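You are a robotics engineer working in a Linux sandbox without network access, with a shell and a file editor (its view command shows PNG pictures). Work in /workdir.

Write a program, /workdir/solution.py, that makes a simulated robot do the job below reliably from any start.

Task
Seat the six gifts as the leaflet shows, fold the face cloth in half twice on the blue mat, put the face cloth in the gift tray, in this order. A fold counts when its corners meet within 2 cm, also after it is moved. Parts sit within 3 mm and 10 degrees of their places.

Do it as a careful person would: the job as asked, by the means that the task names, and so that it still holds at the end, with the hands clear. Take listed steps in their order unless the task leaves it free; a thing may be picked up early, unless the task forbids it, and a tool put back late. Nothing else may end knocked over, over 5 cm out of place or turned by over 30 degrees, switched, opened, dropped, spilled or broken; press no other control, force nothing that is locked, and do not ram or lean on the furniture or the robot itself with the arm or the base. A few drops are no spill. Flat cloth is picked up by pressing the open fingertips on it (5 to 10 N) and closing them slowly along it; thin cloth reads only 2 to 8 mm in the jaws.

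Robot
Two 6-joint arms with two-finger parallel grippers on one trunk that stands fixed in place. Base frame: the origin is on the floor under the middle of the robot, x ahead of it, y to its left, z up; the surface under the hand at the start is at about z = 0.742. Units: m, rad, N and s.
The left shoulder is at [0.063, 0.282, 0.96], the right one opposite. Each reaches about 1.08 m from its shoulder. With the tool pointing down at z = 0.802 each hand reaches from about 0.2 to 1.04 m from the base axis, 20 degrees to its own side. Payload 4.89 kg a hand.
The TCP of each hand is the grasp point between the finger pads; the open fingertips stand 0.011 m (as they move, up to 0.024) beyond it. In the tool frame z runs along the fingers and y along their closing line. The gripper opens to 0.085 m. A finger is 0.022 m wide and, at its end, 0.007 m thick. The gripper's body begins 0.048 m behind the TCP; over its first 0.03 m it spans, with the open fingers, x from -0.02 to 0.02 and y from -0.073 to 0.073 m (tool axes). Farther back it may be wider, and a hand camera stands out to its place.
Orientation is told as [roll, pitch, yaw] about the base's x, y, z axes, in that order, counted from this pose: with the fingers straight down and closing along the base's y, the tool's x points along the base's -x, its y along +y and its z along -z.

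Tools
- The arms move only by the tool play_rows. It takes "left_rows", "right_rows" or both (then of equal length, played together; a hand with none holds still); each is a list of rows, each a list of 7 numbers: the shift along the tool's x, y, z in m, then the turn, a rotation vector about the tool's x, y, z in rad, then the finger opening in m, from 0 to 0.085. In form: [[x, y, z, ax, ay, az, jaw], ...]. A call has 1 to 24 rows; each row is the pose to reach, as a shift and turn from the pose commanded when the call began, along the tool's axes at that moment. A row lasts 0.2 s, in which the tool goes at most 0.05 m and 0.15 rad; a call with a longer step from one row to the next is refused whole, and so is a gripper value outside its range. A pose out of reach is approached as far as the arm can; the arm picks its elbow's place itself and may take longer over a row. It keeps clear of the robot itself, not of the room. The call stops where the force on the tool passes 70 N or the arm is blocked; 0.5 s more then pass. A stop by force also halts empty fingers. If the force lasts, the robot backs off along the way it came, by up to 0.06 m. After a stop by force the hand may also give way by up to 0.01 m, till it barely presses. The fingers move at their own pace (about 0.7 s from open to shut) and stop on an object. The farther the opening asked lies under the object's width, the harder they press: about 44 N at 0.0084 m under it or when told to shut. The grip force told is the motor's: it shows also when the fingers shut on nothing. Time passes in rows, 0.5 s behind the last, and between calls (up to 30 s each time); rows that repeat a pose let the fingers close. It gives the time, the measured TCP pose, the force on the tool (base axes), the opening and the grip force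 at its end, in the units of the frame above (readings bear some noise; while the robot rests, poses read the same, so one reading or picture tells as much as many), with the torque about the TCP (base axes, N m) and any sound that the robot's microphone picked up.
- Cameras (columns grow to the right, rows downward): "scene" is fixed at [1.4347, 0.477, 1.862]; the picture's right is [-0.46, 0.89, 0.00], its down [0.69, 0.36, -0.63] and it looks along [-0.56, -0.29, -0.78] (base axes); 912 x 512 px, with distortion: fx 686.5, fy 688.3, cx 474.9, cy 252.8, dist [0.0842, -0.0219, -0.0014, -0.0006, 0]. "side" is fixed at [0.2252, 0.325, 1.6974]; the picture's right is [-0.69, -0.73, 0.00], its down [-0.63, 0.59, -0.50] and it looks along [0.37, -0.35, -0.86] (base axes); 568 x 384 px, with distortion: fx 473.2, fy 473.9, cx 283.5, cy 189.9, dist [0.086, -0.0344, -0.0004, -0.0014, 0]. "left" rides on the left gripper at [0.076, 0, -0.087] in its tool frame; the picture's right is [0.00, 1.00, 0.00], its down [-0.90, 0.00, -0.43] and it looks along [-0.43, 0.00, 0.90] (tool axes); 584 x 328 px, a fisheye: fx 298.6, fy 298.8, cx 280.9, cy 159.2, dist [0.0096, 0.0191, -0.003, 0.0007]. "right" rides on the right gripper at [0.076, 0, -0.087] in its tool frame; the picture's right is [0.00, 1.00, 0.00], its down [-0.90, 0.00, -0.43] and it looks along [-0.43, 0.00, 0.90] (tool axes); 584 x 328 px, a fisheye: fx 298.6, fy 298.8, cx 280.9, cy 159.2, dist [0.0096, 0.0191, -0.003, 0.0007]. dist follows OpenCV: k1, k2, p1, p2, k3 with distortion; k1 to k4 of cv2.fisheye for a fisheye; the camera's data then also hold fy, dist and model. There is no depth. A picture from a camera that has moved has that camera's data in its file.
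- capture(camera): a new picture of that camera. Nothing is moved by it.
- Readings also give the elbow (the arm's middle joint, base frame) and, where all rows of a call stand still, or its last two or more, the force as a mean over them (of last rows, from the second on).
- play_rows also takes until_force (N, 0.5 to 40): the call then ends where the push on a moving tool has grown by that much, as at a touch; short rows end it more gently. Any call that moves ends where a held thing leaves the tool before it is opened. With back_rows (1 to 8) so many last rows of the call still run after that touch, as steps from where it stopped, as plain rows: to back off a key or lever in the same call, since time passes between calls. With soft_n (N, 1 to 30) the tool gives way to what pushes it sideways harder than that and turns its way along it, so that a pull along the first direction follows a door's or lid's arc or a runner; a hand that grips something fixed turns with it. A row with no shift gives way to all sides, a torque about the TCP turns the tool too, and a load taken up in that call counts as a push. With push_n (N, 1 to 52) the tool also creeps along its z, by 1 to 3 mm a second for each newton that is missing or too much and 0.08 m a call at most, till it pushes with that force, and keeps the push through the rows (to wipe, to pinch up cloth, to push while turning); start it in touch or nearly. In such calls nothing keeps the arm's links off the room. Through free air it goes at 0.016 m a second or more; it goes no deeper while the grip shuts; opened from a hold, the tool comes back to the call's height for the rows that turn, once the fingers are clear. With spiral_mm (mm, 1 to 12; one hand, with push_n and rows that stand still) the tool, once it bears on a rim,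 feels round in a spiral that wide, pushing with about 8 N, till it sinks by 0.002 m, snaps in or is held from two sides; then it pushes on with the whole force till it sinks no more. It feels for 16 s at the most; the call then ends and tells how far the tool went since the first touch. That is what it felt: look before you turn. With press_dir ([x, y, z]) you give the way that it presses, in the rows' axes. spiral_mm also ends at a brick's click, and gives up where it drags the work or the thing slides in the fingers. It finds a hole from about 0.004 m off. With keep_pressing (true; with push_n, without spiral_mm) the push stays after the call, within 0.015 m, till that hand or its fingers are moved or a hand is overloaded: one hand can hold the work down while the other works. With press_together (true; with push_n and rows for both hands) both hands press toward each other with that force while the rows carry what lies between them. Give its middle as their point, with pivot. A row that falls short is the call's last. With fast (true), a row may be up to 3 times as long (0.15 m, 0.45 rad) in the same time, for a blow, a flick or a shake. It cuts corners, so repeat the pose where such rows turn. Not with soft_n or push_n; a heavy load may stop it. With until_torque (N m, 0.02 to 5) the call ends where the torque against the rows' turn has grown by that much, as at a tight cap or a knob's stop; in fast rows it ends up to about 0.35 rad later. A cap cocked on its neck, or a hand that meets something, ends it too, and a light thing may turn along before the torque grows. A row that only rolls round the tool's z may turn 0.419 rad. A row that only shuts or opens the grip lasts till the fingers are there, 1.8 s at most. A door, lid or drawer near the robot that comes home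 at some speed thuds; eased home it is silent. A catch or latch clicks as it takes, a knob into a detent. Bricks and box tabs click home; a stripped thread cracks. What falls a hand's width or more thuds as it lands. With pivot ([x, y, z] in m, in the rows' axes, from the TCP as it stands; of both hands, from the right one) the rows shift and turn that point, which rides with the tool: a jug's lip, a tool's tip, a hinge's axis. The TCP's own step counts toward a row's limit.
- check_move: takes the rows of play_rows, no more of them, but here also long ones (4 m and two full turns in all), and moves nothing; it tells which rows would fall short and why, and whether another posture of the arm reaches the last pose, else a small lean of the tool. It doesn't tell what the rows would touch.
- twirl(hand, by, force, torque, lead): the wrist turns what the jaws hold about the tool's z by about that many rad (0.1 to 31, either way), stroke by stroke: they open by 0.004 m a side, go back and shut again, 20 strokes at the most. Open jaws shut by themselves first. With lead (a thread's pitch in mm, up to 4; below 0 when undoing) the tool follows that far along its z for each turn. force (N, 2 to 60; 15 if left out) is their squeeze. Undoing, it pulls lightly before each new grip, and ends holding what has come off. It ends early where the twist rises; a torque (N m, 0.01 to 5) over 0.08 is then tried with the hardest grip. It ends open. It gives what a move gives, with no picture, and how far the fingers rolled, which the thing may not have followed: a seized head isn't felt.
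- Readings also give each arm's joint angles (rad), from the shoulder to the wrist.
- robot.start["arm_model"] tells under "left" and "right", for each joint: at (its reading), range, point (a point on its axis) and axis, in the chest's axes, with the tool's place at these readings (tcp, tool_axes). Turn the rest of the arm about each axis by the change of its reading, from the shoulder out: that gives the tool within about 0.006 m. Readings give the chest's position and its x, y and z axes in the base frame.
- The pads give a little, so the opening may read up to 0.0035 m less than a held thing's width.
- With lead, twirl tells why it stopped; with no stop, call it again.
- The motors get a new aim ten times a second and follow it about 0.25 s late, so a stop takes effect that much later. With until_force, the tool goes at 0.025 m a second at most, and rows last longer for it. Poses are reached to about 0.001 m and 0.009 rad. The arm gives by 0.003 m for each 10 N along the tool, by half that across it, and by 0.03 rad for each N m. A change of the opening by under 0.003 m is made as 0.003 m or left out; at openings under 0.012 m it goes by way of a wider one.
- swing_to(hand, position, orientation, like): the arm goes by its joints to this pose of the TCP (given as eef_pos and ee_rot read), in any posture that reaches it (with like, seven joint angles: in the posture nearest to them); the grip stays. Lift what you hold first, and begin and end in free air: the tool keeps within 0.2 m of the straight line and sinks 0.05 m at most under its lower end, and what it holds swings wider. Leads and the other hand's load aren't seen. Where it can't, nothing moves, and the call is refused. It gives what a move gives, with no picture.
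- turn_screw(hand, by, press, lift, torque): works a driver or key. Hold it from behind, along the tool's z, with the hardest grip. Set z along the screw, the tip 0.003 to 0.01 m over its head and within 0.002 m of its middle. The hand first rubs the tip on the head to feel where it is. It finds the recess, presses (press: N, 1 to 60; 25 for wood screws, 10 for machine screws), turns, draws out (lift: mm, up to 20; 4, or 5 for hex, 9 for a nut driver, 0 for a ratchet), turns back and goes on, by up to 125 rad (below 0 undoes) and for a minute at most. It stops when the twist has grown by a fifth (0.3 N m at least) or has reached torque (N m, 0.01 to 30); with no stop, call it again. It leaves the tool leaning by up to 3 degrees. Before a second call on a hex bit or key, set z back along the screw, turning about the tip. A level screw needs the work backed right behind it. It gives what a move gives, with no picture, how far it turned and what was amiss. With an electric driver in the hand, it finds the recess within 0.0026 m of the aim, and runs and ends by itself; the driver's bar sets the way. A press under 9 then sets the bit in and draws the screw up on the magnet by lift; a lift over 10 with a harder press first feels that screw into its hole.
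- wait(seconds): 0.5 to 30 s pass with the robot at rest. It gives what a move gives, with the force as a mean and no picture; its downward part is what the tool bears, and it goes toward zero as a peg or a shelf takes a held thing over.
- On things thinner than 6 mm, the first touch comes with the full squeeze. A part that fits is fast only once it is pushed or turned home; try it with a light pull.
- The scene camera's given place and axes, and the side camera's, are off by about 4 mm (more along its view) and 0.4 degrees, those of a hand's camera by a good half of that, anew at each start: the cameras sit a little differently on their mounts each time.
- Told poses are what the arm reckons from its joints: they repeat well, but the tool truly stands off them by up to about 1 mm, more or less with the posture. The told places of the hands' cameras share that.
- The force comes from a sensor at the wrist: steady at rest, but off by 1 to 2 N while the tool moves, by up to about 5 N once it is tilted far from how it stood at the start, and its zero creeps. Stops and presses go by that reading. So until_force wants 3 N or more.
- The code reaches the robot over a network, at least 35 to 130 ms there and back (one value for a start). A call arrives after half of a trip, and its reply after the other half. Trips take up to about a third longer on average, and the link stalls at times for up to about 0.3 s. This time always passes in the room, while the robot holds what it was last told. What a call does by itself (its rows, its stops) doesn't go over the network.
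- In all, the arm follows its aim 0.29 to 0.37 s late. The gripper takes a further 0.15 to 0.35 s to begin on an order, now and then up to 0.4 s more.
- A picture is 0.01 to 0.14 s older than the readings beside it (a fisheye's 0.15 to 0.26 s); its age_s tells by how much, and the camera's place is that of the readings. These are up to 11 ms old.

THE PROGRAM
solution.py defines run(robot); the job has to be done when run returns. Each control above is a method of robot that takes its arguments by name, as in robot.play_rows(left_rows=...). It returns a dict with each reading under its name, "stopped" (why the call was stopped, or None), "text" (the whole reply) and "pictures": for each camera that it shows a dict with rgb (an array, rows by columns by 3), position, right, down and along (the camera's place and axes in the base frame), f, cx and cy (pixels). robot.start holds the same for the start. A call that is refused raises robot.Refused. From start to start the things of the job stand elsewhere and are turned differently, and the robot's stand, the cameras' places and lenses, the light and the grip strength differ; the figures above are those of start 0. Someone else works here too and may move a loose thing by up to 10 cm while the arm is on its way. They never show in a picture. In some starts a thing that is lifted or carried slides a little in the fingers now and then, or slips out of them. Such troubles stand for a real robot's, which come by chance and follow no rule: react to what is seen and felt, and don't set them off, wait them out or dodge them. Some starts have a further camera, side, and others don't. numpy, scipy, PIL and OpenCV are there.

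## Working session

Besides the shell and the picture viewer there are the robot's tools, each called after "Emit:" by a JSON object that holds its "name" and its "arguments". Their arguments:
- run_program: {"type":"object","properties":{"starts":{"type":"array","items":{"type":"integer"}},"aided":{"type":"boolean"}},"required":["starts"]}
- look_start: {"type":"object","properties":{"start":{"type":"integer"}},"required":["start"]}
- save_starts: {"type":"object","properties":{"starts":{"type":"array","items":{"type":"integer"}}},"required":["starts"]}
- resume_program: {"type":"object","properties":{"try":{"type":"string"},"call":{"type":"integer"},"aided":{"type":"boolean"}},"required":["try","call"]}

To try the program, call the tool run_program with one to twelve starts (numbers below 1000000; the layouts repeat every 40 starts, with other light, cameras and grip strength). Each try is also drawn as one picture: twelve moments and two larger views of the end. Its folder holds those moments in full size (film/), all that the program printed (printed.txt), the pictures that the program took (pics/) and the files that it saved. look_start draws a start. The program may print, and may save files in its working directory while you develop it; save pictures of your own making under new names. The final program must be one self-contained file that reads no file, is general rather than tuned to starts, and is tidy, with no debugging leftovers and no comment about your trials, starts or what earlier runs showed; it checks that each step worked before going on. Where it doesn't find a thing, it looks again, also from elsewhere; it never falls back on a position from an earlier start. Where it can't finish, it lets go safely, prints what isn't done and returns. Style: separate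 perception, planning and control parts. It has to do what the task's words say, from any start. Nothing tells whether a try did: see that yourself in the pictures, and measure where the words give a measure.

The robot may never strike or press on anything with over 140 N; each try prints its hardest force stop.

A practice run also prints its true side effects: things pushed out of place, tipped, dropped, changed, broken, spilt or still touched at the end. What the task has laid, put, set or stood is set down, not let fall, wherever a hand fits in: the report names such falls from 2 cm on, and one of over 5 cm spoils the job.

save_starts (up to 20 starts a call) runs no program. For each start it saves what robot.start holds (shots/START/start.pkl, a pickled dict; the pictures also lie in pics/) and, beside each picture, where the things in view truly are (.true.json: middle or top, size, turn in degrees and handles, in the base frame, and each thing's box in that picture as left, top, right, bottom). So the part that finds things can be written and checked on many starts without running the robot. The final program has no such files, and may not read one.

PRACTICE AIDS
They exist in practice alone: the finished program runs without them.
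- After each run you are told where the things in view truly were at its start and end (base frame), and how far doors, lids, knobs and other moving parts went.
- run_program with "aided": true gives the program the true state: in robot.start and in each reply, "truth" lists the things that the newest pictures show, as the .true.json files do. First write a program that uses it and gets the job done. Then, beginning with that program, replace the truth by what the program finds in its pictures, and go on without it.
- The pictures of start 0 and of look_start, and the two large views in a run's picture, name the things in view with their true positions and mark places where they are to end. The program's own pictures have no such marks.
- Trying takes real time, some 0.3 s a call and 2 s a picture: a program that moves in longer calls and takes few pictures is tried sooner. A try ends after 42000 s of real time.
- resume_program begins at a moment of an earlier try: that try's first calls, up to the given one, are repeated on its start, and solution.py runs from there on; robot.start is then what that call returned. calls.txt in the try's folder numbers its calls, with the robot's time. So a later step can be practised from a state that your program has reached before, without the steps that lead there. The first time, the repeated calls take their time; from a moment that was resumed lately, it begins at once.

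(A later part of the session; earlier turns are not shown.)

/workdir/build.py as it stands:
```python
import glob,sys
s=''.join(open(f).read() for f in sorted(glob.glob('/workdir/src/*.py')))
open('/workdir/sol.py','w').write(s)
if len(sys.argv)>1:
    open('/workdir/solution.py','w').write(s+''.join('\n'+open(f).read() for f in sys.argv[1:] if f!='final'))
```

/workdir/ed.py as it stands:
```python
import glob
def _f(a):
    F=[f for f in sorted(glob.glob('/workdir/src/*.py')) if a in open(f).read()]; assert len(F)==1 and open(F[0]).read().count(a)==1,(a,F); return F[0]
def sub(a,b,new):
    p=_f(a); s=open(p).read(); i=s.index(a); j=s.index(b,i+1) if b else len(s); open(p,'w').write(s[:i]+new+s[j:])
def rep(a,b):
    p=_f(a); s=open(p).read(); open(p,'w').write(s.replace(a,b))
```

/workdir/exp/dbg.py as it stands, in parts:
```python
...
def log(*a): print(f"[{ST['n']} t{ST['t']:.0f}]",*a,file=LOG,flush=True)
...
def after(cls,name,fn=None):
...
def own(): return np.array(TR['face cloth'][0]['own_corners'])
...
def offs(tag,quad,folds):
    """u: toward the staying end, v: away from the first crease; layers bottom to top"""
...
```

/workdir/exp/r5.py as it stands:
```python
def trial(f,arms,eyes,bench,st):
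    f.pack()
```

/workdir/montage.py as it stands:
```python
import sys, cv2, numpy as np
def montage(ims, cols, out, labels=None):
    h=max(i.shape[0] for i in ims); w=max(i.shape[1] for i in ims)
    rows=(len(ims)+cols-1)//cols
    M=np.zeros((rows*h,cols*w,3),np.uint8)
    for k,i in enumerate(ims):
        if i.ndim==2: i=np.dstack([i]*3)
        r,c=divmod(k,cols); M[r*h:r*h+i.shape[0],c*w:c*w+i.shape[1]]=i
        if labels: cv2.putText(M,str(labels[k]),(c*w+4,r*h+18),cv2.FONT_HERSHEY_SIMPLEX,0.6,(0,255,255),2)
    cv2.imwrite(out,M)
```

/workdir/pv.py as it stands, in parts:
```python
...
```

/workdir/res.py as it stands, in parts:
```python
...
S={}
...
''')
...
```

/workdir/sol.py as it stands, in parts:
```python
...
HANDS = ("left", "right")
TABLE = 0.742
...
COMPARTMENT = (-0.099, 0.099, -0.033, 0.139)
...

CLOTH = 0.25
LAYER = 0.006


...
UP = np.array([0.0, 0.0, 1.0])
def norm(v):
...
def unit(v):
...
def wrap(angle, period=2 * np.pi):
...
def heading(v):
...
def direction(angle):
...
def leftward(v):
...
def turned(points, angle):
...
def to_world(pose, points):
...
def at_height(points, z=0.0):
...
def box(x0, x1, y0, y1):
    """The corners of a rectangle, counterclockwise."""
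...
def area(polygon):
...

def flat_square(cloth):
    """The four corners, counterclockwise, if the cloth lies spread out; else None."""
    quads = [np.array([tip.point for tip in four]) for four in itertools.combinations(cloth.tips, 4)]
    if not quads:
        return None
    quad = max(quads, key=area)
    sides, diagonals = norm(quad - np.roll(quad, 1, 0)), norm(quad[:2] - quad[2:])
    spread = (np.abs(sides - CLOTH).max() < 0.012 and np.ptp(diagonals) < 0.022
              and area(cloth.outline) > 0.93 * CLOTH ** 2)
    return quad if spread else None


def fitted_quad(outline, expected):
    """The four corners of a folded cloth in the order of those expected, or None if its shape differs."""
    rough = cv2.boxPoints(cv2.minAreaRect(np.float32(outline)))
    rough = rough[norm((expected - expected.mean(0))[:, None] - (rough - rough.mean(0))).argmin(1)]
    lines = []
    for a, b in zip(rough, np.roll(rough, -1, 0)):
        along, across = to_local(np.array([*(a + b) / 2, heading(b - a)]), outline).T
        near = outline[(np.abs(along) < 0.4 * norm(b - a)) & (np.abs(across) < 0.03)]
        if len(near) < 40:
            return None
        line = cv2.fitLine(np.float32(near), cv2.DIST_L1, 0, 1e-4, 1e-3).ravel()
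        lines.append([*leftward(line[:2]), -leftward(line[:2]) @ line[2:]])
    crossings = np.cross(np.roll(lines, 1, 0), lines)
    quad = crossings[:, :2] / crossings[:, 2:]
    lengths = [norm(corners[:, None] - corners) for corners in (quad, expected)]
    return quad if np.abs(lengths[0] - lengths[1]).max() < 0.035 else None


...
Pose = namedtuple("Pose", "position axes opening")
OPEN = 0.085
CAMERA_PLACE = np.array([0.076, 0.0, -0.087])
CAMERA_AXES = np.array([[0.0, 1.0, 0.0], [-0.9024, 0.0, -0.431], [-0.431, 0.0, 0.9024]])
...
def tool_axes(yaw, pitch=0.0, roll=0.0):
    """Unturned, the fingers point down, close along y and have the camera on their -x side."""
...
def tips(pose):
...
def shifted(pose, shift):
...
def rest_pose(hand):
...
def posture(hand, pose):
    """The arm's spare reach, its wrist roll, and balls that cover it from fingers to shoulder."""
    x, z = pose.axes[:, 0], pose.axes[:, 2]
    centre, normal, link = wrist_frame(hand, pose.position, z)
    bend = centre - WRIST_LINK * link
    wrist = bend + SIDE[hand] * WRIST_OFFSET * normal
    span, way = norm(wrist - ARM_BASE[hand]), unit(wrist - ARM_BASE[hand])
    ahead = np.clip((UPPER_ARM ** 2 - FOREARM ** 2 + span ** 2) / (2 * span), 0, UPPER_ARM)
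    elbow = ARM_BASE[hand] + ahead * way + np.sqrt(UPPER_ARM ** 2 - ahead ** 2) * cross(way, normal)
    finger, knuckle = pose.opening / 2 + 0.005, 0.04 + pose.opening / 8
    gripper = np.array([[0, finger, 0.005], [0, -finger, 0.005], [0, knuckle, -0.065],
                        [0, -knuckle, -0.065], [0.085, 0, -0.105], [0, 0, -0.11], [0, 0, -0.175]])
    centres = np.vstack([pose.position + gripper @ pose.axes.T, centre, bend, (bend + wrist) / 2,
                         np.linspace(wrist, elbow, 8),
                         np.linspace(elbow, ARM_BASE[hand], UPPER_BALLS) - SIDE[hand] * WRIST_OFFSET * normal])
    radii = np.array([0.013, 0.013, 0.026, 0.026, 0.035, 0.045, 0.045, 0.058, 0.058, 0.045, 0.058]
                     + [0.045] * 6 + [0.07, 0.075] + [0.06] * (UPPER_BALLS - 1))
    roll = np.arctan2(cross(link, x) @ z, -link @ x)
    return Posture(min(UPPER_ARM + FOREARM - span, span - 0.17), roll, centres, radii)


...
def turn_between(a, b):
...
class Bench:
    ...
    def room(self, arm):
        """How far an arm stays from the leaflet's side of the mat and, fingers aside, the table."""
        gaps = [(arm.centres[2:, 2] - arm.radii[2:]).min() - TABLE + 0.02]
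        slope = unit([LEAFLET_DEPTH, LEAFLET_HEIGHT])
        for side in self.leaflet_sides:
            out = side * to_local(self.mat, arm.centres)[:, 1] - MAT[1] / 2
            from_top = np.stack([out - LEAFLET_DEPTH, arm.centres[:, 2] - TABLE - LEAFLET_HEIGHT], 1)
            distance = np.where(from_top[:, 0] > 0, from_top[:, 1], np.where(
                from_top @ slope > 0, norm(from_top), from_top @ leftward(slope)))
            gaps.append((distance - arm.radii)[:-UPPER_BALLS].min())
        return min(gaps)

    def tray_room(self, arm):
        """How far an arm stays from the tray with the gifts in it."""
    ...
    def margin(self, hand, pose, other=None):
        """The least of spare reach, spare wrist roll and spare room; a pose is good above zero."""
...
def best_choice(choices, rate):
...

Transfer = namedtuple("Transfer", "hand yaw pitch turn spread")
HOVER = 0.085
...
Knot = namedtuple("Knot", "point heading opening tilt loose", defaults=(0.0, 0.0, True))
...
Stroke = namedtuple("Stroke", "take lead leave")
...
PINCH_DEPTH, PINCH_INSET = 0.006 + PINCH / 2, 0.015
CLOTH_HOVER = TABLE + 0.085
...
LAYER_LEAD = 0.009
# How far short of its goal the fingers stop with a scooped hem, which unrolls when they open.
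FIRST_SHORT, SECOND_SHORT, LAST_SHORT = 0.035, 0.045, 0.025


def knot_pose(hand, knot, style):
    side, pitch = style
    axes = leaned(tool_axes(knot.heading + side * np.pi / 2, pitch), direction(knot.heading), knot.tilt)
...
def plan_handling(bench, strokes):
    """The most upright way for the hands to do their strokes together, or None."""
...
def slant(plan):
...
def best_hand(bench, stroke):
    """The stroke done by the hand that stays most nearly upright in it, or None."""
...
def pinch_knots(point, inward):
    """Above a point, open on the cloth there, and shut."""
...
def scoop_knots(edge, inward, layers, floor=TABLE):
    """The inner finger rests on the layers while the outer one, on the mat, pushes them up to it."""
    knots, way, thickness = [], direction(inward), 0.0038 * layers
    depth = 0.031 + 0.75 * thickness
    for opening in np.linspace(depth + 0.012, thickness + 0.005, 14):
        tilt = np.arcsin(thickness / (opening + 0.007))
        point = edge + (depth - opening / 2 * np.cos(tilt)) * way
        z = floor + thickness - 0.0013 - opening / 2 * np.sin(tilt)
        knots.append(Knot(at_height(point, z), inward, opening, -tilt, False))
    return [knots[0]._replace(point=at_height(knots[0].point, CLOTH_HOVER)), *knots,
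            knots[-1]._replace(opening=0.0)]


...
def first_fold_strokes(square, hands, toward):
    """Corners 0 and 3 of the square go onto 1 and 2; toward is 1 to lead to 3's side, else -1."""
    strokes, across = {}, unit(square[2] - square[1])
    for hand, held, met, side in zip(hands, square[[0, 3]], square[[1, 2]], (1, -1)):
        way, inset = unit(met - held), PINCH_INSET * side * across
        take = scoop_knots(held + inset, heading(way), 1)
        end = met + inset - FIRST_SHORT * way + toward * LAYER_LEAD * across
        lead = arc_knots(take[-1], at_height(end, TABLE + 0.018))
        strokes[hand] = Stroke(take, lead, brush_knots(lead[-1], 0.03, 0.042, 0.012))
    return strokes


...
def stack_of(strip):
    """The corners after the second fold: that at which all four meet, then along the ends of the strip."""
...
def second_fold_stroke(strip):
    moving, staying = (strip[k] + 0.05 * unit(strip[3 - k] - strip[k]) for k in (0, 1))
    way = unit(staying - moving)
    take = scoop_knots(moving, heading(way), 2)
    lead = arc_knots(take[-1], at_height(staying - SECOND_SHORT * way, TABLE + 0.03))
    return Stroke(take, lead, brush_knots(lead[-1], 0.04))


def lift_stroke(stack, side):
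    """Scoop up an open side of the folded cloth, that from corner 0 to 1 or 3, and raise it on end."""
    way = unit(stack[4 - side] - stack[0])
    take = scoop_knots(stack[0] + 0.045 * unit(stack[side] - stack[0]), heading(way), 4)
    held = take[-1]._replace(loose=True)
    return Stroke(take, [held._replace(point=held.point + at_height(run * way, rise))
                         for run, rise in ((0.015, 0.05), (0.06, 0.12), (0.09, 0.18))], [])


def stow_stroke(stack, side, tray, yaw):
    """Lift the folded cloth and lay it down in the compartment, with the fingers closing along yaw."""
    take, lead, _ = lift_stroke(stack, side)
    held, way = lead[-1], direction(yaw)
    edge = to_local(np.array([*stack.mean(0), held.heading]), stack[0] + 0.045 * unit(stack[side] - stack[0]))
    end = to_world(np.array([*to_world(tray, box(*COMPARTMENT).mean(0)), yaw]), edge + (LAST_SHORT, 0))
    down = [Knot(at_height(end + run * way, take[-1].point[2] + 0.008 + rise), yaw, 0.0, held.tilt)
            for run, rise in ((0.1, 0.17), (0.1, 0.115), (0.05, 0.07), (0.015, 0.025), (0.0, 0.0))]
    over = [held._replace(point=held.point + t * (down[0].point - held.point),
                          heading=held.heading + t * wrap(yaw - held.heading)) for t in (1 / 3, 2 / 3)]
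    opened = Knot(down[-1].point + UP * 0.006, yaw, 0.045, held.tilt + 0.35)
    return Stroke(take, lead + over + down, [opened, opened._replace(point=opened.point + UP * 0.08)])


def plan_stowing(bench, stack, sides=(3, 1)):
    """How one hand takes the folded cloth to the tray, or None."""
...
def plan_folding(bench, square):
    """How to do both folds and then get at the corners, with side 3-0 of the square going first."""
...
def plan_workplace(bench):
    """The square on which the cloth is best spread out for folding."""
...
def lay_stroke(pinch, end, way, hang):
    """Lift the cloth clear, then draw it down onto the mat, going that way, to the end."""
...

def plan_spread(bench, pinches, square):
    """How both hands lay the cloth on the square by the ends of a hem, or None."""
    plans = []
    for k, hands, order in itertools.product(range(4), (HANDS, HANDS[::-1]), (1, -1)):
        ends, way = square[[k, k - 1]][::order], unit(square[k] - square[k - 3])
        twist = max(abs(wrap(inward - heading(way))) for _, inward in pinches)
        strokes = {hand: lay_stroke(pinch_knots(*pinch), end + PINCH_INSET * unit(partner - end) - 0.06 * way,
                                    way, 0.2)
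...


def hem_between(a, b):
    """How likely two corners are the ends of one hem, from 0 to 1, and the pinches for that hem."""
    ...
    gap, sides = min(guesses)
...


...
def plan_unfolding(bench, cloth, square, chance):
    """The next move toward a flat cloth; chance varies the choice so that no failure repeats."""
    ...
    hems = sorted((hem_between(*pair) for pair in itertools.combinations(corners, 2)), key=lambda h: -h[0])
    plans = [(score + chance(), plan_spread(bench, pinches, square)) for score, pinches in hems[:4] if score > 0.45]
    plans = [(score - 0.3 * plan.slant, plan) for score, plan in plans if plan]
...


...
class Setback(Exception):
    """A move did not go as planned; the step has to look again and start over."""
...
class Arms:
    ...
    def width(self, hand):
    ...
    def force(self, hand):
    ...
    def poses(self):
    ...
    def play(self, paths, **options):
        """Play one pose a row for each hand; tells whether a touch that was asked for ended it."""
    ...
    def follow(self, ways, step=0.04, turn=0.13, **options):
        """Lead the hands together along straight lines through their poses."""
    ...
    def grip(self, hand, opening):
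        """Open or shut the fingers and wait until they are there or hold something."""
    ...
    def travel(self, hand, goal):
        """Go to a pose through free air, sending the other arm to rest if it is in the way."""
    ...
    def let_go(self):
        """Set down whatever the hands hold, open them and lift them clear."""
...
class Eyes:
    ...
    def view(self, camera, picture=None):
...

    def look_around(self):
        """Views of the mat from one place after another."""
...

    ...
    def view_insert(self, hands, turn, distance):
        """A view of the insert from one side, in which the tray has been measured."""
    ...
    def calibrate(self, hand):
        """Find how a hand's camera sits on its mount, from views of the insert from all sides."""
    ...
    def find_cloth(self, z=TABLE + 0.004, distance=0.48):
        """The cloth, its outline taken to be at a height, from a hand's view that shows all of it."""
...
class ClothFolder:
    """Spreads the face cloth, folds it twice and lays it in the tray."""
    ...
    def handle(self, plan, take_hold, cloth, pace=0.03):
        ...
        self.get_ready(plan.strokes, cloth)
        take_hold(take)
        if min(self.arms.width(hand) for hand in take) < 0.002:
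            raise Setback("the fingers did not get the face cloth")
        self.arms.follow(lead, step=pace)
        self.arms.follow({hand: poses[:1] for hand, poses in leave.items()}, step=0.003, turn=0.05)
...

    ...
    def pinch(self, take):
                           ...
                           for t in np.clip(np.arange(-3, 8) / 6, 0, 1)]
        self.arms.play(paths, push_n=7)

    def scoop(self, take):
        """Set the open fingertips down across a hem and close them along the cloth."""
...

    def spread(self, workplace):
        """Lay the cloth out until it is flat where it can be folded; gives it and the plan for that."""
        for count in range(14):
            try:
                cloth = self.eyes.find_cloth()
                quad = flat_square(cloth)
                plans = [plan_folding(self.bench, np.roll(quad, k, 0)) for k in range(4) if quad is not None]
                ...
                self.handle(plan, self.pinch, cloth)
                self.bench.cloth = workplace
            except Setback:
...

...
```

View /workdir/v/m0.png

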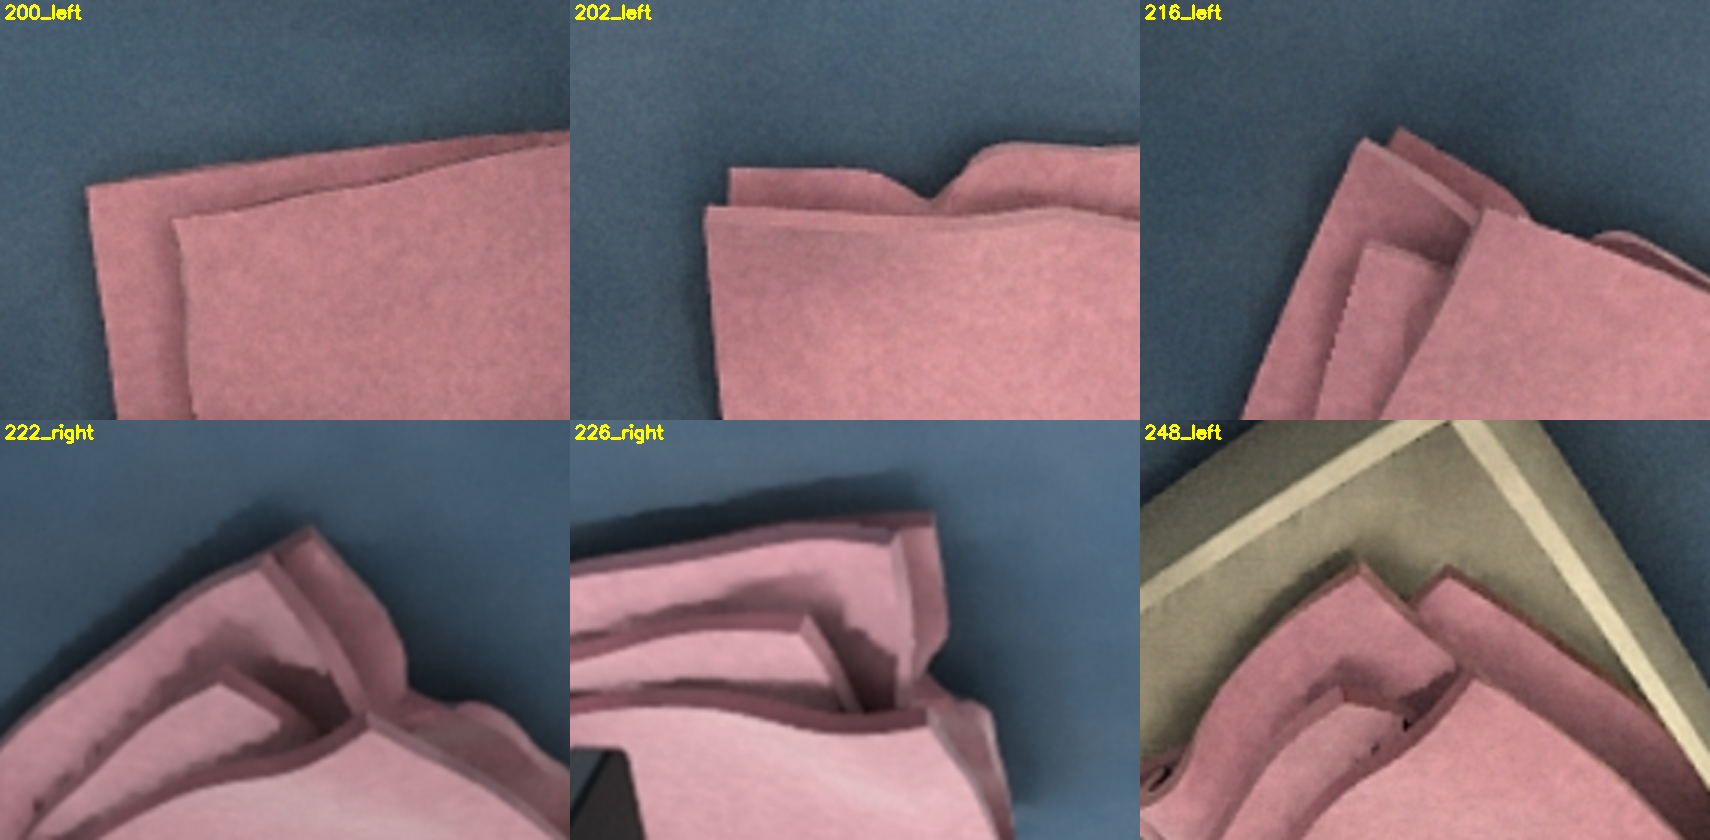

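```bash
cd /workdir && python - <<'E'
from ed import *
rep('''Transfer = namedtuple(''','''def plan_peer(bench, hands, target, place, now):
    """A hand and its pose that has its camera at a place and shows a target clear of the fingers."""
    def rate(choice):
        hand, pose = choice
        x, y, _ = CAMERA_AXES @ pose.axes.T @ unit(target - place)
        if (abs(x) > 0.55 or not -0.3 < y < 0.02 or tips(pose)[2] < TABLE + 0.05
                or bench.margin(hand, pose) < 0.003 or bench.tray_room(posture(hand, pose)) < 0.008):
            return -np.inf
        return (-norm(pose.position - now[hand].position) - 0.1 * turn_between(pose, now[hand])
                - 0.2 * abs(x) - 0.3 * hands.index(hand))

    tools = [tool_axes(yaw, pitch) for yaw in np.arange(24) * np.pi / 12 for pitch in np.arange(-0.6, 0.7, 0.15)]
    return best_choice([(hand, Pose(place - axes @ CAMERA_PLACE, axes, OPEN)) for hand in hands for axes in tools], rate)


Transfer = namedtuple(''')
rep('''    def look_around(self):''','''    def peer(self, target, aside):
        """A close view of a point from above it, the camera set aside by a level shift; or None."""
        hands = sorted(HANDS, key=lambda hand: hand not in self.mounts)
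        for scale in (1.0, 1.3):
            plan = plan_peer(self.bench, hands, target, target + scale * at_height(aside, 0.155), self.arms.poses())
            if plan:
                self.arms.travel(*plan)
                return self.view(plan[0])
        return None

    def look_around(self):''')
rep('''def lift_stroke(''','''def plan_nudge(bench, point, shift, layers):
    """How the shut fingertips slide the top layer of the folded cloth along, or None."""
    z = TABLE + NUDGE_HEIGHT[layers]
    path = [at_height(*spot) for spot in ((point, CLOTH_HOVER), (point, z), (point + shift, z),
                                          (point + shift, z + 0.015), (point + shift, z + 0.03))]
    strokes = ([Knot(spot, heading(shift) + turn, loose=False) for spot in path] for turn in (0.0, np.pi / 2))
    return min((best_hand(bench, Stroke(knots[:2], knots[2:3], knots[3:])) for knots in strokes), key=slant)


def lift_stroke(''')
rep('''FIRST_SHORT, SECOND_SHORT, LAST_SHORT = 0.035, 0.045, 0.025
''','''FIRST_SHORT, SECOND_SHORT, LAST_SHORT = 0.035, 0.045, 0.025
SCOOP_DEPTH = {1: 0.036, 2: 0.04, 4: 0.043}
SCOOP_INSET = {1: 0.019, 2: 0.05, 4: 0.045}
NUDGE_HEIGHT = {2: 0.0075, 4: 0.018}
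''')
rep('''0.0038 * layers
    depth = 0.031 + 0.75 * thickness
''','''0.0038 * layers
    depth = SCOOP_DEPTH[layers]
''')
rep('way, inset = unit(met - held), PINCH_INSET * side * across','way, inset = unit(met - held), SCOOP_INSET[1] * side * across')
rep('strip[k] + 0.05 * unit','strip[k] + SCOOP_INSET[2] * unit')
rep('take = scoop_knots(stack[0] + 0.045 *','take = scoop_knots(stack[0] + SCOOP_INSET[4] *')
rep('held.heading]), stack[0] + 0.045 *','held.heading]), stack[0] + SCOOP_INSET[4] *')
# scoop spread
sub('def plan_spread(bench, pinches, square):','def hem_between','''def plan_spread(bench, takes, square, short):
    """How both hands lay the cloth on the square by the ends of a hem, or None."""
    plans, grips = [], [take[-1] for take in takes]
    sides = [np.sign(leftward(b.point - a.point) @ direction(a.heading)) for a, b in (grips, grips[::-1])]
    for k, hands, order in itertools.product(range(4), (HANDS, HANDS[::-1]), (1, -1)):
        ends, way = square[[k, k - 1]][::order], unit(square[k] - square[k - 3])
        twist = max(abs(wrap(grip.heading - heading(way))) for grip in grips)
        if (sides[0] - sides[1]) * (leftward(ends[1] - ends[0]) @ way) >= 0 and twist < 2.9:
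            plan = plan_handling(bench, {
                hand: lay_stroke(take, end + PINCH_INSET * unit(partner - end) - short * way, way, 0.2)
                for hand, take, end, partner in zip(hands, takes, ends, ends[::-1])})
            plans += [(plan.slant + 0.1 * twist, plan)] if plan else []
    return min(plans, key=lambda plan: plan[0])[1] if plans else None


def plan_relaying(bench, quad, square):
    """How both hands scoop up a hem of the cloth that lies open and lay it smooth on the square."""
    plans = []
    for a, b in zip(quad, np.roll(quad, -1, 0)):
        inset = SCOOP_INSET[1] * unit(b - a)
        takes = [scoop_knots(point, heading(b - a) + np.pi / 2, 1) for point in (a + inset, b - inset)]
        plan = plan_spread(bench, takes, square, FIRST_SHORT)
        plans.append((slant(plan) + 30 * abs(norm(b - a) - CLOTH), plan))
    return min(plans, key=lambda plan: plan[0])[1]


''')
rep('plan_spread(bench, pinches, square)) for score, pinches in hems[:4] if score > 0.45]','plan_spread(bench, [pinch_knots(*pinch) for pinch in pinches], square, 0.06))\n             for score, pinches in hems[:4] if score > 0.45]')
sub('def flat_square','def fitted_quad','''def open_square(cloth):
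    """The four corners, counterclockwise, if the cloth lies open with none turned in; else None."""
    quads = [np.array([tip.point for tip in four]) for four in itertools.combinations(cloth.tips, 4)]
    quad = max(quads, key=area, default=None)
    if quad is None or area(cloth.outline) < 0.88 * CLOTH ** 2:
        return None
    sides, diagonals = norm(quad - np.roll(quad, 1, 0)), norm(quad[:2] - quad[2:])
    return quad if np.abs(sides - CLOTH).max() < 0.022 and np.ptp(diagonals) < 0.05 else None


def unevenness(outline, quad):
    """How far an open cloth is from a smooth square: by its sides, its diagonals or dents in its hems."""
    ends = np.roll(quad, -1, 0)
    dents = ((outline[:, None] - quad) * leftward(unit(ends - quad))).sum(-1).min(1)
    dents -= ndimage.median_filter(dents, 81, mode="wrap")
    return max(np.abs(norm(ends - quad) - CLOTH).max(), np.ptp(norm(quad[:2] - quad[2:])) / 2, 2.5 * dents.max())


''')
rep('CLOTH = 0.25\nLAYER = 0.006\n','CLOTH = 0.256\n')
sub('''                quad = flat_square(cloth)''','''                self.bench.cloth = workplace''','''                quad = open_square(cloth)
                if quad is not None and unevenness(cloth.outline, quad) < 0.008 + 0.003 * relaid:
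                    plan = min((plan_folding(self.bench, np.roll(quad, k, 0)) for k in range(4)), key=slant)
                    if plan:
                        return cloth, plan
                plan = None if quad is None else plan_relaying(self.bench, quad, workplace)
                if plan:
                    relaid += 1
                    self.handle(plan, self.scoop, cloth)
                else:
                    self.handle(plan_unfolding(self.bench, cloth, workplace, lambda: self.random.normal(0, 0.02 * count)),
                                self.pinch, cloth)
''')
rep('        for count in range(14):','        relaid = 0\n        for count in range(16):')
rep('''        take_hold(take)
        if min(self.arms.width(hand) for hand in take) < 0.002:
            raise Setback("the fingers did not get the face cloth")
''','''        take_hold(take)
''')
rep('''        self.arms.play(paths, push_n=7)
''','''        self.arms.play(paths, push_n=7)
        self.expect_cloth(take)
''')
sub('''    def scoop(self, take):''','''    def spread''','''    def touch(self, take):
        self.arms.follow({hand: [shifted(poses[1], UP * 0.012)] for hand, poses in take.items()}, step=0.02)
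        self.arms.follow({hand: poses[1:2] for hand, poses in take.items()}, step=0.003)

    def scoop(self, take):
        """Set the open fingertips down across a hem and close them along the cloth."""
        self.touch(take)
        self.arms.play({hand: poses[2:] + poses[-1:] * 3 for hand, poses in take.items()})
        self.expect_cloth(take)

    def expect_cloth(self, hands):
        if min(self.arms.width(hand) for hand in hands) < 0.002:
            raise Setback("the fingers did not get the face cloth")

''')
E
cat > exp/c1.py <<'E'
EV=open('ev.pkl','ab')
def ev(kind,**k): pickle.dump(dict(kind=kind,n=ST['n'],**k),EV); EV.flush()
def tch(r,s,S): ST['force']=[round(s.arms.force(h)[2]-ST['f0'][h],1) for h in S]
after(ClothFolder,'touch',tch)
after(ClothFolder,'get_ready',lambda r,s,S,o: ST.update(f0={h:s.arms.force(h)[2] for h in S}))
after(ClothFolder,'scoop',lambda r,s,S: ST.update(w=[round(s.arms.width(h)*1000,1) for h in S],tk=[tips(S[h][1]) for h in S]))
after(None,'unevenness',lambda r,o,q: log('   uneven %.1f'%(r*1000),(norm(q-np.roll(q,1,0))*1000).round()))
def peeks(*a): pass
def KK(): return own()[ST['ord']]
def look(s,p,out,z):
    for a in ((0,0),.085*unit(out)):
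        with suppress(Setback):
            if s.eyes.peer(at_height(p,TABLE+z),np.array(a,float)): ev('view',p=p,out=out,z=z,K=KK(),quad=ST['quad'])
def meas2(s,exp,l,tag):
    c=s.eyes.find_cloth(TABLE+.004*l+.004*(tag=='END'),.36); q=fitted_quad(c.outline,exp)
    if q is None: raise Setback('a fold went wrong '+tag)
    ST['quad']=q; offs(tag,q,l//2); return c,q
def nudge(s,cloth,q,l,k,target,inw):
    K=KK(); d=target-K[k,:2]; g=1+s.random.uniform(.001,.006)/norm(d); NUDGE_HEIGHT[l]=s.random.choice({2:(.006,.0075,.009),4:(.014,.017,.02)}[l])
    back=s.random.choice((.03,.045)); p=K[k,:2]+back*inw
    s.handle(plan_nudge(s.bench,p,d*g,l),s.touch,cloth,.004); look(s,target,-inw,.005*l)
    ev('nudge',l=l,k=k,K0=K,K1=KK(),shift=d*g,h=NUDGE_HEIGHT[l],back=back,force=ST['force'],quad=q); offs('   nudged %d by %s h%.1f %s'%(k,(d*g*1000).round(),NUDGE_HEIGHT[l]*1000,ST['force']),q,l//2)
def cycle(s,wp):
    global FIRST_SHORT,SECOND_SHORT,LAYER_LEAD
    R=s.random; SCOOP_DEPTH[1]=.037; SCOOP_INSET[1]=.019; FIRST_SHORT=.037; LAYER_LEAD=.011
    SCOOP_DEPTH.update({1:R.choice((.033,.037,.041)),2:R.choice((.04,.047,.054)),4:R.choice((.043,.05))}); SCOOP_INSET.update({1:R.choice((.015,.02,.026)),2:R.choice((.035,.048,.06)),4:R.choice((.035,.05))})
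    FIRST_SHORT=SCOOP_DEPTH[1]-.002; SECOND_SHORT=SCOOP_DEPTH[2]+.004; P=lambda:dict(depth=dict(SCOOP_DEPTH),inset=dict(SCOOP_INSET),w=ST['w'],tk=ST['tk'],force=ST['force'])
    n0=ST['t']; cloth,plan=s.spread(wp); K=KK(); log('PAR',SCOOP_DEPTH,SCOOP_INSET); ev('spread',dt=ST['t']-n0)
    s.handle(plan.first,s.scoop,cloth); cloth,q=meas2(s,plan.strip,2,'F1'); ev('F1',K0=K,K1=KK(),quad=q,slant=plan.first.slant,**P())
    u,v=unit(q[1]-q[0]),unit(q[1]-q[2])
    for top,bot,inw in ((1,0,unit(-u-v)),(2,3,unit(u-v))):
        look(s,KK()[bot,:2],-inw,.01)
        for _ in range(2):
            t=KK()[bot,:2]+LAYER_LEAD*u
            if not .005<norm(t-KK()[top,:2])<.045: break
            nudge(s,cloth,q,2,top,t,inw)
    cloth,q=meas2(s,q,2,'F1b'); K=KK(); plan=best_hand(s.bench,second_fold_stroke(q)); q1=q
    s.handle(plan,s.scoop,cloth); cloth,q=meas2(s,stack_of(q),4,'F2'); ev('F2',K0=K,K1=KK(),quad=q,strip=q1,slant=plan.slant,**P())
    inw=unit(q[2]-q[0]); look(s,q[0],-inw,.02)
    for _ in range(2):
        t=KK()[0,:2]
        if not .005<norm(t-KK()[3,:2])<.045: break
        nudge(s,cloth,q,4,3,t,inw)
    cloth,q=meas2(s,q,4,'F2b'); K=KK(); sides=(3,1) if R.random()<.5 else (1,3); plan=plan_stowing(s.bench,q,sides); q2=q
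    s.handle(plan,s.scoop,cloth,.012); S=list(plan.strokes.values())[0]
    turn=heading(S.lead[-1].axes[:,1])-heading(S.take[-1].axes[:,1]); exp=to_world(s.bench.tray,box(*COMPARTMENT).mean(0))+turned(q-q.mean(0),turn); s.bench.cloth=exp
    cloth,q=meas2(s,exp,4,'END'); ev('END',K0=K,K1=KK(),quad=q,stack=q2,exp=exp,side=3 if abs(S.take[1].axes[:2,1]@unit(q2[1]-q2[0]))>.7 else 1,slant=plan.slant,tray=s.bench.tray,**P()); look(s,q[0],q[0]-q[2],.024)
def pack(s):
    s.random=np.random.default_rng(int(abs(s.bench.mat[0])*1e6)); wp=plan_workplace(s.bench)
    while time.time()-T0<MINUTES*60:
        try: cycle(s,wp)
        except Setback as e: log('CYCLE FAILED',e); s.arms.let_go()
ClothFolder.pack=pack; T0=time.time(); MINUTES=55
E
echo 'MINUTES=1' >> exp/c1.py; cat exp/c1.py exp/r5.py > exp/_c.py; sed -i '$ d' exp/c1.py; python res.py exp/_c.py 010:23:130 && python -c "import solution"; rm -f log.txt ev.pkl
```

```text
(no output)
```

Emit:
{"name": "resume_program", "arguments": {"try": "010_start23", "call": 130, "aided": true}}

```text
start 23: the program ran to its end; ended at 502 s after 139 calls; force stops 0; side effects: none; picture: runs/034_start23/film.png
truly, at the start (base frame, m): gift tray middle [0.363, -0.057, 0.759], turned 178.0 degrees; face cream jar middle [0.619, -0.235, 0.76], turned 145.0 degrees; serum bottle middle [0.65, 0.059, 0.754], turned 150.0 degrees; eye cream pot middle [0.517, -0.075, 0.756], turned -99.0 degrees; lip balm pot middle [0.558, 0.084, 0.756], turned 130.0 degrees; guest soap middle [0.544, -0.159, 0.754], turned 21.0 degrees; guest soap middle [0.458, 0.138, 0.754], turned 76.0 degrees; face cloth middle [0.831, -0.016, 0.768], its own corners [[0.903, 0.014, 0.745], [0.793, -0.038, 0.747], [0.721,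 -0.065, 0.745], [0.887, -0.053, 0.774]], 25% lying open; blue mat top [0.615, -0.066, 0.742], turned -179.0 degrees; gift tray top [0.361, -0.11, 0.746], turned 178.0 degrees; gift leaflet middle [0.497, -0.417, 0.873], turned -179.0 degrees; boxed perfume middle [0.778, -0.653, 0.925], turned 98.0 degrees
truly, at the end (base frame, m): gift tray middle [0.372, -0.062, 0.759], turned -179.0 degrees; face cream jar middle [0.44, 0.026, 0.784], turned 161.0 degrees; serum bottle middle [0.386, 0.026, 0.778], turned -179.0 degrees; eye cream pot middle [0.34, 0.0, 0.78], turned -97.0 degrees; lip balm pot middle [0.338, 0.051, 0.78], turned 134.0 degrees; guest soap middle [0.293, 0.0, 0.778], turned 1.0 degrees; guest soap middle [0.292, 0.05, 0.778], turned 1.0 degrees; face cloth middle [0.387, -0.111, 0.759], its own corners [[0.453, -0.157, 0.768], [0.458, -0.159, 0.749], [0.443, -0.173, 0.755], [0.453, -0.167, 0.754]], 26% lying open; blue mat top [0.615, -0.066, 0.742], turned -179.0 degrees; gift tray top [0.373, -0.115, 0.746], turned -179.0 degrees; gift leaflet middle [0.497, -0.417, 0.873], turned -179.0 degrees
truly, parts that move: mailer right inner wall turns from 90 (shut) to 0 (open) degrees: 0 at the start, 0 to 0 on the way, 0 at the end; mailer right wall top turns from 90 (shut) to 0 (open) degrees: 0 at the start, 0 to 0 on the way, 0 at the end; mailer right outer wall turns from 90 (shut) to 0 (open) degrees: -0 at the start, -0 to -0 on the way, -0 at the end; mailer right lid wing turns from 90 (shut) to 0 (open) degrees: 0 at the start, 0 to 0 on the way, 0 at the end
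```

```bash
cd /workdir && cat runs/034*/log.txt | cut -c1-200
```

```text
[134 t202] cloth area 0.97 true 0.95 sides [257 252 245 250] diag [338 371] cand 1:7/0.9 2:8/0.9 0:7/0.9 3:5/0.7
[134 t202]    uneven 19.6 [259. 262. 256. 252.]
[138 t214]    aim [('l', 2, 11), ('r', 1, 15)]
[141 t222]    scoop [('l', 6.4, 14, 'tilt 0.00'), ('r', 4.5, 25, 'tilt 0.00')]
[150 t244] cloth area 0.99 true 0.96 sides [255 246 232 253] diag [351 345] cand 0:3/0.9 1:6/0.8 2:5/0.9
[153 t252]    aim [('r', 1, 38), ('l', 2, 34)]
[156 t259]    pinch [('r', 5.8, 17, 'tilt 0.00'), ('l', 6.7, 7, 'tilt 0.15')]
[165 t281] cloth area 1.00 true 0.98 sides [257 241 255 258] diag [358 357] cand 1:4/0.9 2:5/0.9 0:6/0.9 3:7/0.8
[165 t281]    uneven 7.0 [249. 261. 262. 263.]
[165 t281] ORDER [1, 2, 3, 0] slant 0.0
[165 t281] PAR {1: np.float64(0.037), 2: np.float64(0.04), 4: np.float64(0.05)} {1: np.float64(0.015), 2: np.float64(0.06), 4: np.float64(0.05)}
[168 t290]    aim [('r', 2, 10), ('l', 3, 14)]
[171 t299]    scoop [('r', 4.8, 20, 'tilt 0.00'), ('l', 3.5, 25, 'tilt 0.00')]
[181 t317] cloth area 0.50 true 0.50 sides [260  15 245  26] diag [267 238] cand 2:8/0.9 2:121/0.9 3:20/0.4 3:112/0.8
[181 t317] F1 u [-19 -12  15  -7] v [-7 -8 -9 -5] z [ 3 16 16  3] sides [271 124 259 125] 
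[194 t349]    aim [('l', 3, 30)]
[204 t364]    nudged 2 by [ 6. 15.] h7.5 [np.float64(2.2)] u [-21 -19  -1  -8] v [-5 -6 -2 -5] z [ 3 15 19  3] sides [271 124 259 125] 
[208 t368] cloth area 0.50 true 0.52 sides [259  12 254  18] diag [261 253] cand 1:3/0.8 2:130/0.9 0:2/0.9 0:122/0.9
[208 t368] F1b u [-4 -2 11  4] v [ 0 -1  4  1] z [ 3 15 19  3] sides [267 124 260 126] 
[210 t372]    aim [('l', 0, 62)]
[213 t380]    scoop [('l', 10.9, 25, 'tilt 0.00')]
[219 t392] cloth area 0.26 true 0.27 sides [29  7 10 17] diag [26 13] cand 1:122/0.7 3:4/0.7 0:100/0.3 0:167/0.5
[219 t392] F2 u [ -6  -4 -13 -24] v [-3 -2  2  0] z [ 3 10 13 26] sides [133 132 127 134] SPREAD 20.1
[226 t412]    aim [('r', 0, 30)]
[236 t426]    nudged 3 by [ -4. -22.] h20.0 [np.float64(0.8)] u [ -6  -2  -7 -12] v [-3 -4  2 -3] z [ 3 11 12 26] sides [133 132 127 134] SPREAD 10.0
[238 t429]    aim [('r', 0, 45)]
[248 t442]    nudged 3 by [  0. -10.] h14.0 [np.float64(4.3)] u [ -6   0  -5 -12] v [-3 -4  1 -1] z [ 3 12 13 28] sides [133 132 127 134] SPREAD 12.4
[251 t451] cloth area 0.26 true 0.27 sides [26 11  7 17] diag [20 11] cand 3:3/0.8 2:122/0.8 0:115/0.7 0:171/0.8
[251 t451] F2b u [-15  -9 -14 -21] v [-7 -8 -3 -5] z [ 3 12 13 28] sides [130 128 130 137] SPREAD 12.4
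[251 t451] stow side 3 slant 0.0
[254 t460]    aim [('r', 0, 34)]
[257 t468]    scoop [('r', 16.3, 23, 'tilt 0.00')]
[265 t496] cloth area 0.27 true 0.26 sides [20 21 12 17] diag [23 11] cand 2:110/0.3 3:2/0.7 0:100/0.5
[265 t496] END u [-17  -4  -9 -19] v [  6 -10   1   1] z [ 7 13 12 26] sides [126 133 134 137] SPREAD 20.5
[269 t502] real 552
```

```bash
cd /workdir && W=352 python pv.py 034 '2:'; python t/caps.py runs/034_start23 20 40 | cut -c1-200
```

```text
runs/034_start23 32
33 34
221 259_left.png peer [ 0.363  -0.057   3.1067] [([0.363, -0.057, 0.759], 178.0)]
224 262_left.png peer [ 0.363  -0.057   3.1067] [([0.363, -0.057, 0.759], 178.0)]
226 265_right.png get_ready [ 0.363  -0.057   3.1067] [([0.363, -0.057, 0.759], 178.0)]
234 267_right.png peer [ 0.363  -0.057   3.1067] [([0.363, -0.057, 0.759], 178.0)]
236 276_right.png peer [ 0.363  -0.057   3.1067] [([0.363, -0.057, 0.759], 178.0)]
238 278_right.png get_ready [ 0.363  -0.057   3.1067] [([0.363, -0.057, 0.759], 178.0)]
246 280_right.png peer [ 0.363  -0.057   3.1067] [([0.363, -0.057, 0.759], 178.0)]
248 289_right.png peer [ 0.363  -0.057   3.1067] [([0.363, -0.057, 0.759], 178.0)]
251 291_right.png look_at [ 0.363  -0.057   3.1067] [([0.363, -0.057, 0.759], 178.0)]
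254 294_left.png get_ready [ 0.363  -0.057   3.1067] [([0.363, -0.057, 0.759], 178.0)]
265 297_right.png look_at [ 0.363  -0.057   3.1067] [([0.372, -0.062, 0.759], -179.0)]
267 310_left.png peer [ 0.363  -0.057   3.1067] [([0.372, -0.062, 0.759], -179.0)]
269 312_left.png peer [ 0.363  -0.057   3.1067] [([0.372, -0.062, 0.759], -179.0)]
```

View /workdir/v/m0.png

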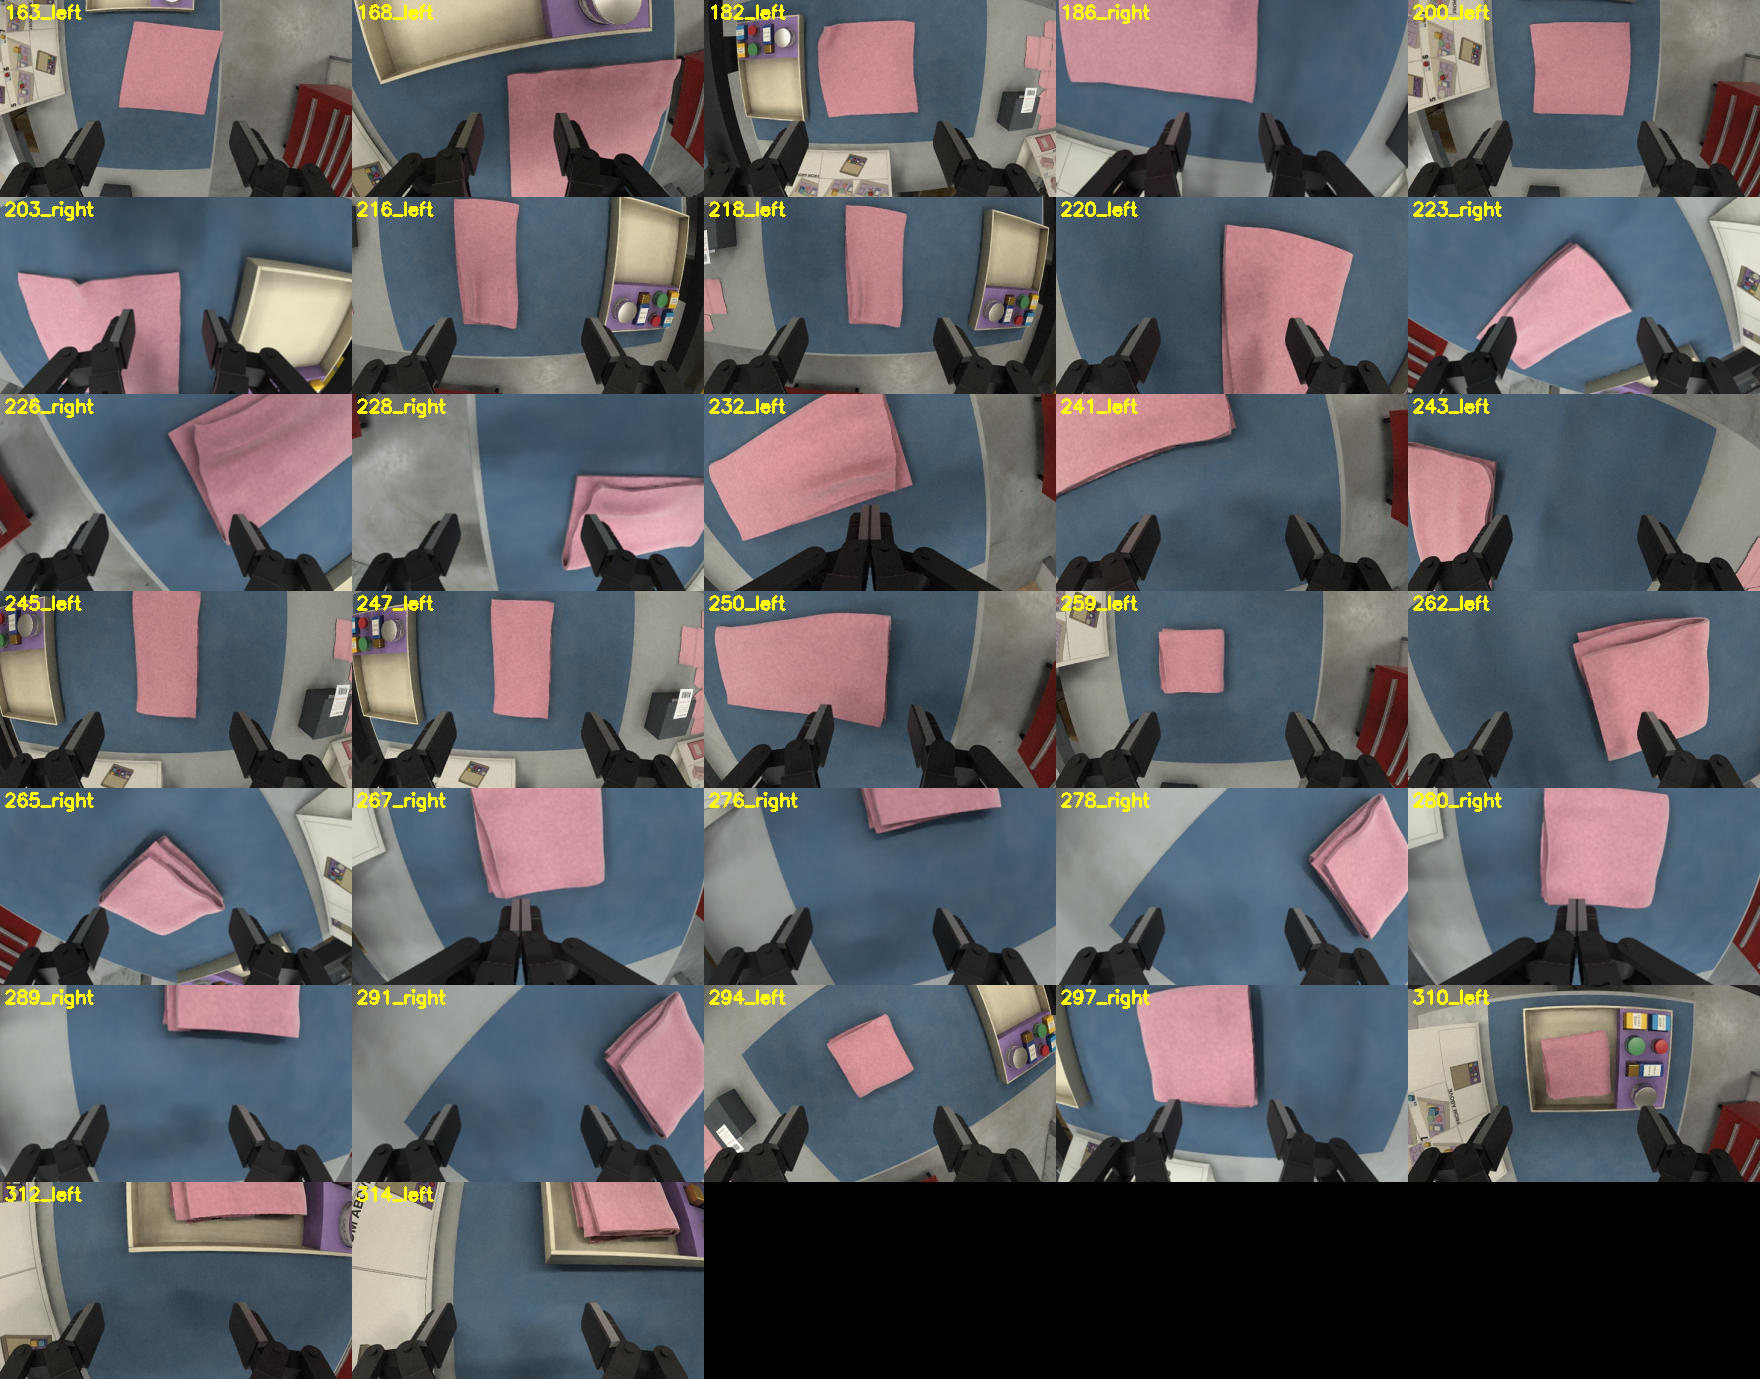

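```bash
cd /workdir && python - <<'E'
from ed import *
sub('def plan_peer(','    tools = [','''def plan_peer(bench, hands, targets, place, now):
    """A hand and its pose that has its camera at a place and shows the targets clear of the fingers."""
    def rate(choice):
        hand, pose = choice
        x, y, _ = CAMERA_AXES @ pose.axes.T @ unit(targets - place).T
        off_centre = max(np.abs(x).max() / 0.65, np.abs(y + 0.17).max() / 0.27)
        if (off_centre > 1 or tips(pose)[2] < TABLE + 0.05 or bench.margin(hand, pose) < 0.003
                or bench.tray_room(posture(hand, pose)) < 0.008):
            return -np.inf
        return (-norm(pose.position - now[hand].position) - 0.1 * turn_between(pose, now[hand])
                - 0.3 * off_centre - 0.5 * hands.index(hand))

''')
sub('    def peer(self, target, aside):','            if plan:\n                self.arms.travel(*plan)\n                return self.view','''    def peer(self, corner, inward, aside=0.0):
        """A close view of a corner from above it, or from a little outside it; or None."""
        hands = sorted(HANDS, key=lambda hand: hand not in self.mounts)
        targets = corner + at_height(turned([(-0.015, -0.015), (0.055, 0), (0, 0.055)], inward - np.pi / 4))
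        for scale in (1.0, 1.3):
            place = corner + scale * at_height(-aside * direction(inward), 0.155)
            plan = plan_peer(self.bench, hands, targets, place, self.arms.poses())
''')
rep('edge + (LAST_SHORT, 0))','edge + (SCOOP_DEPTH[4] - 0.003, 0))')
rep('FIRST_SHORT, SECOND_SHORT, LAST_SHORT = 0.035, 0.045, 0.025','FIRST_SHORT, SECOND_SHORT = 0.035, 0.045')
sub('''    gripper = np.array([[0, finger, 0.005]''','''    centres = np.vstack''','''    gripper = np.array([[0, side * y, z] for y, z in ((finger, 0.005), (finger + 0.008, -0.028), (knuckle, -0.065))
                        for side in (1, -1)] + [[0.085, 0, -0.105], [0, 0, -0.11], [0, 0, -0.175]])
''')
rep('''    radii = np.array([0.013, 0.013, 0.026, 0.026, 0.035''','''    radii = np.array([0.013] * 4 + [0.026, 0.026, 0.035''')
rep('(arm.centres[2:, 2] - arm.radii[2:])','(arm.centres[4:, 2] - arm.radii[4:])')
s=open('exp/c1.py').read()
s=s.replace("for a in ((0,0),.085*unit(out)):","for a in (0,.085):").replace("np.array(a,float))","heading(-out),a)").replace('MINUTES=55','MINUTES=50').replace("log('PAR',SCOOP_DEPTH,SCOOP_INSET)","log('PAR',*SCOOP_DEPTH.values(),*SCOOP_INSET.values())").replace("round(s.arms.force(h)[2]-ST['f0'][h],1)","round(float(s.arms.force(h)[2]-ST['f0'][h]),1)")
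s=s.replace("cloth,q=meas2(s,q,4,'F2b');","cloth,q=meas2(s,q,4,'F2b'); s.eyes.view_insert([next(iter(s.eyes.mounts))],0.,.25);")
s=s.replace("wp=plan_workplace(s.bench)\n","wp=plan_workplace(s.bench)\n    for h in HANDS:\n        with suppress(Setback):\n            if h not in s.eyes.mounts: s.eyes.calibrate(h)\n")
open('exp/c1.py','w').write(s)
E
grep -n "x, z = pose" src/40_plan.py; python build.py exp/dbg.py exp/c1.py && python - <<'E'
from sol import *
p=rest_pose('left'); a=posture('left',p); print(len(a.centres),len(a.radii),a.roll)
E
```

```text
78:    x, z = pose.axes[:, 0], pose.axes[:, 2]
26 26 -0.3814021400192853
```

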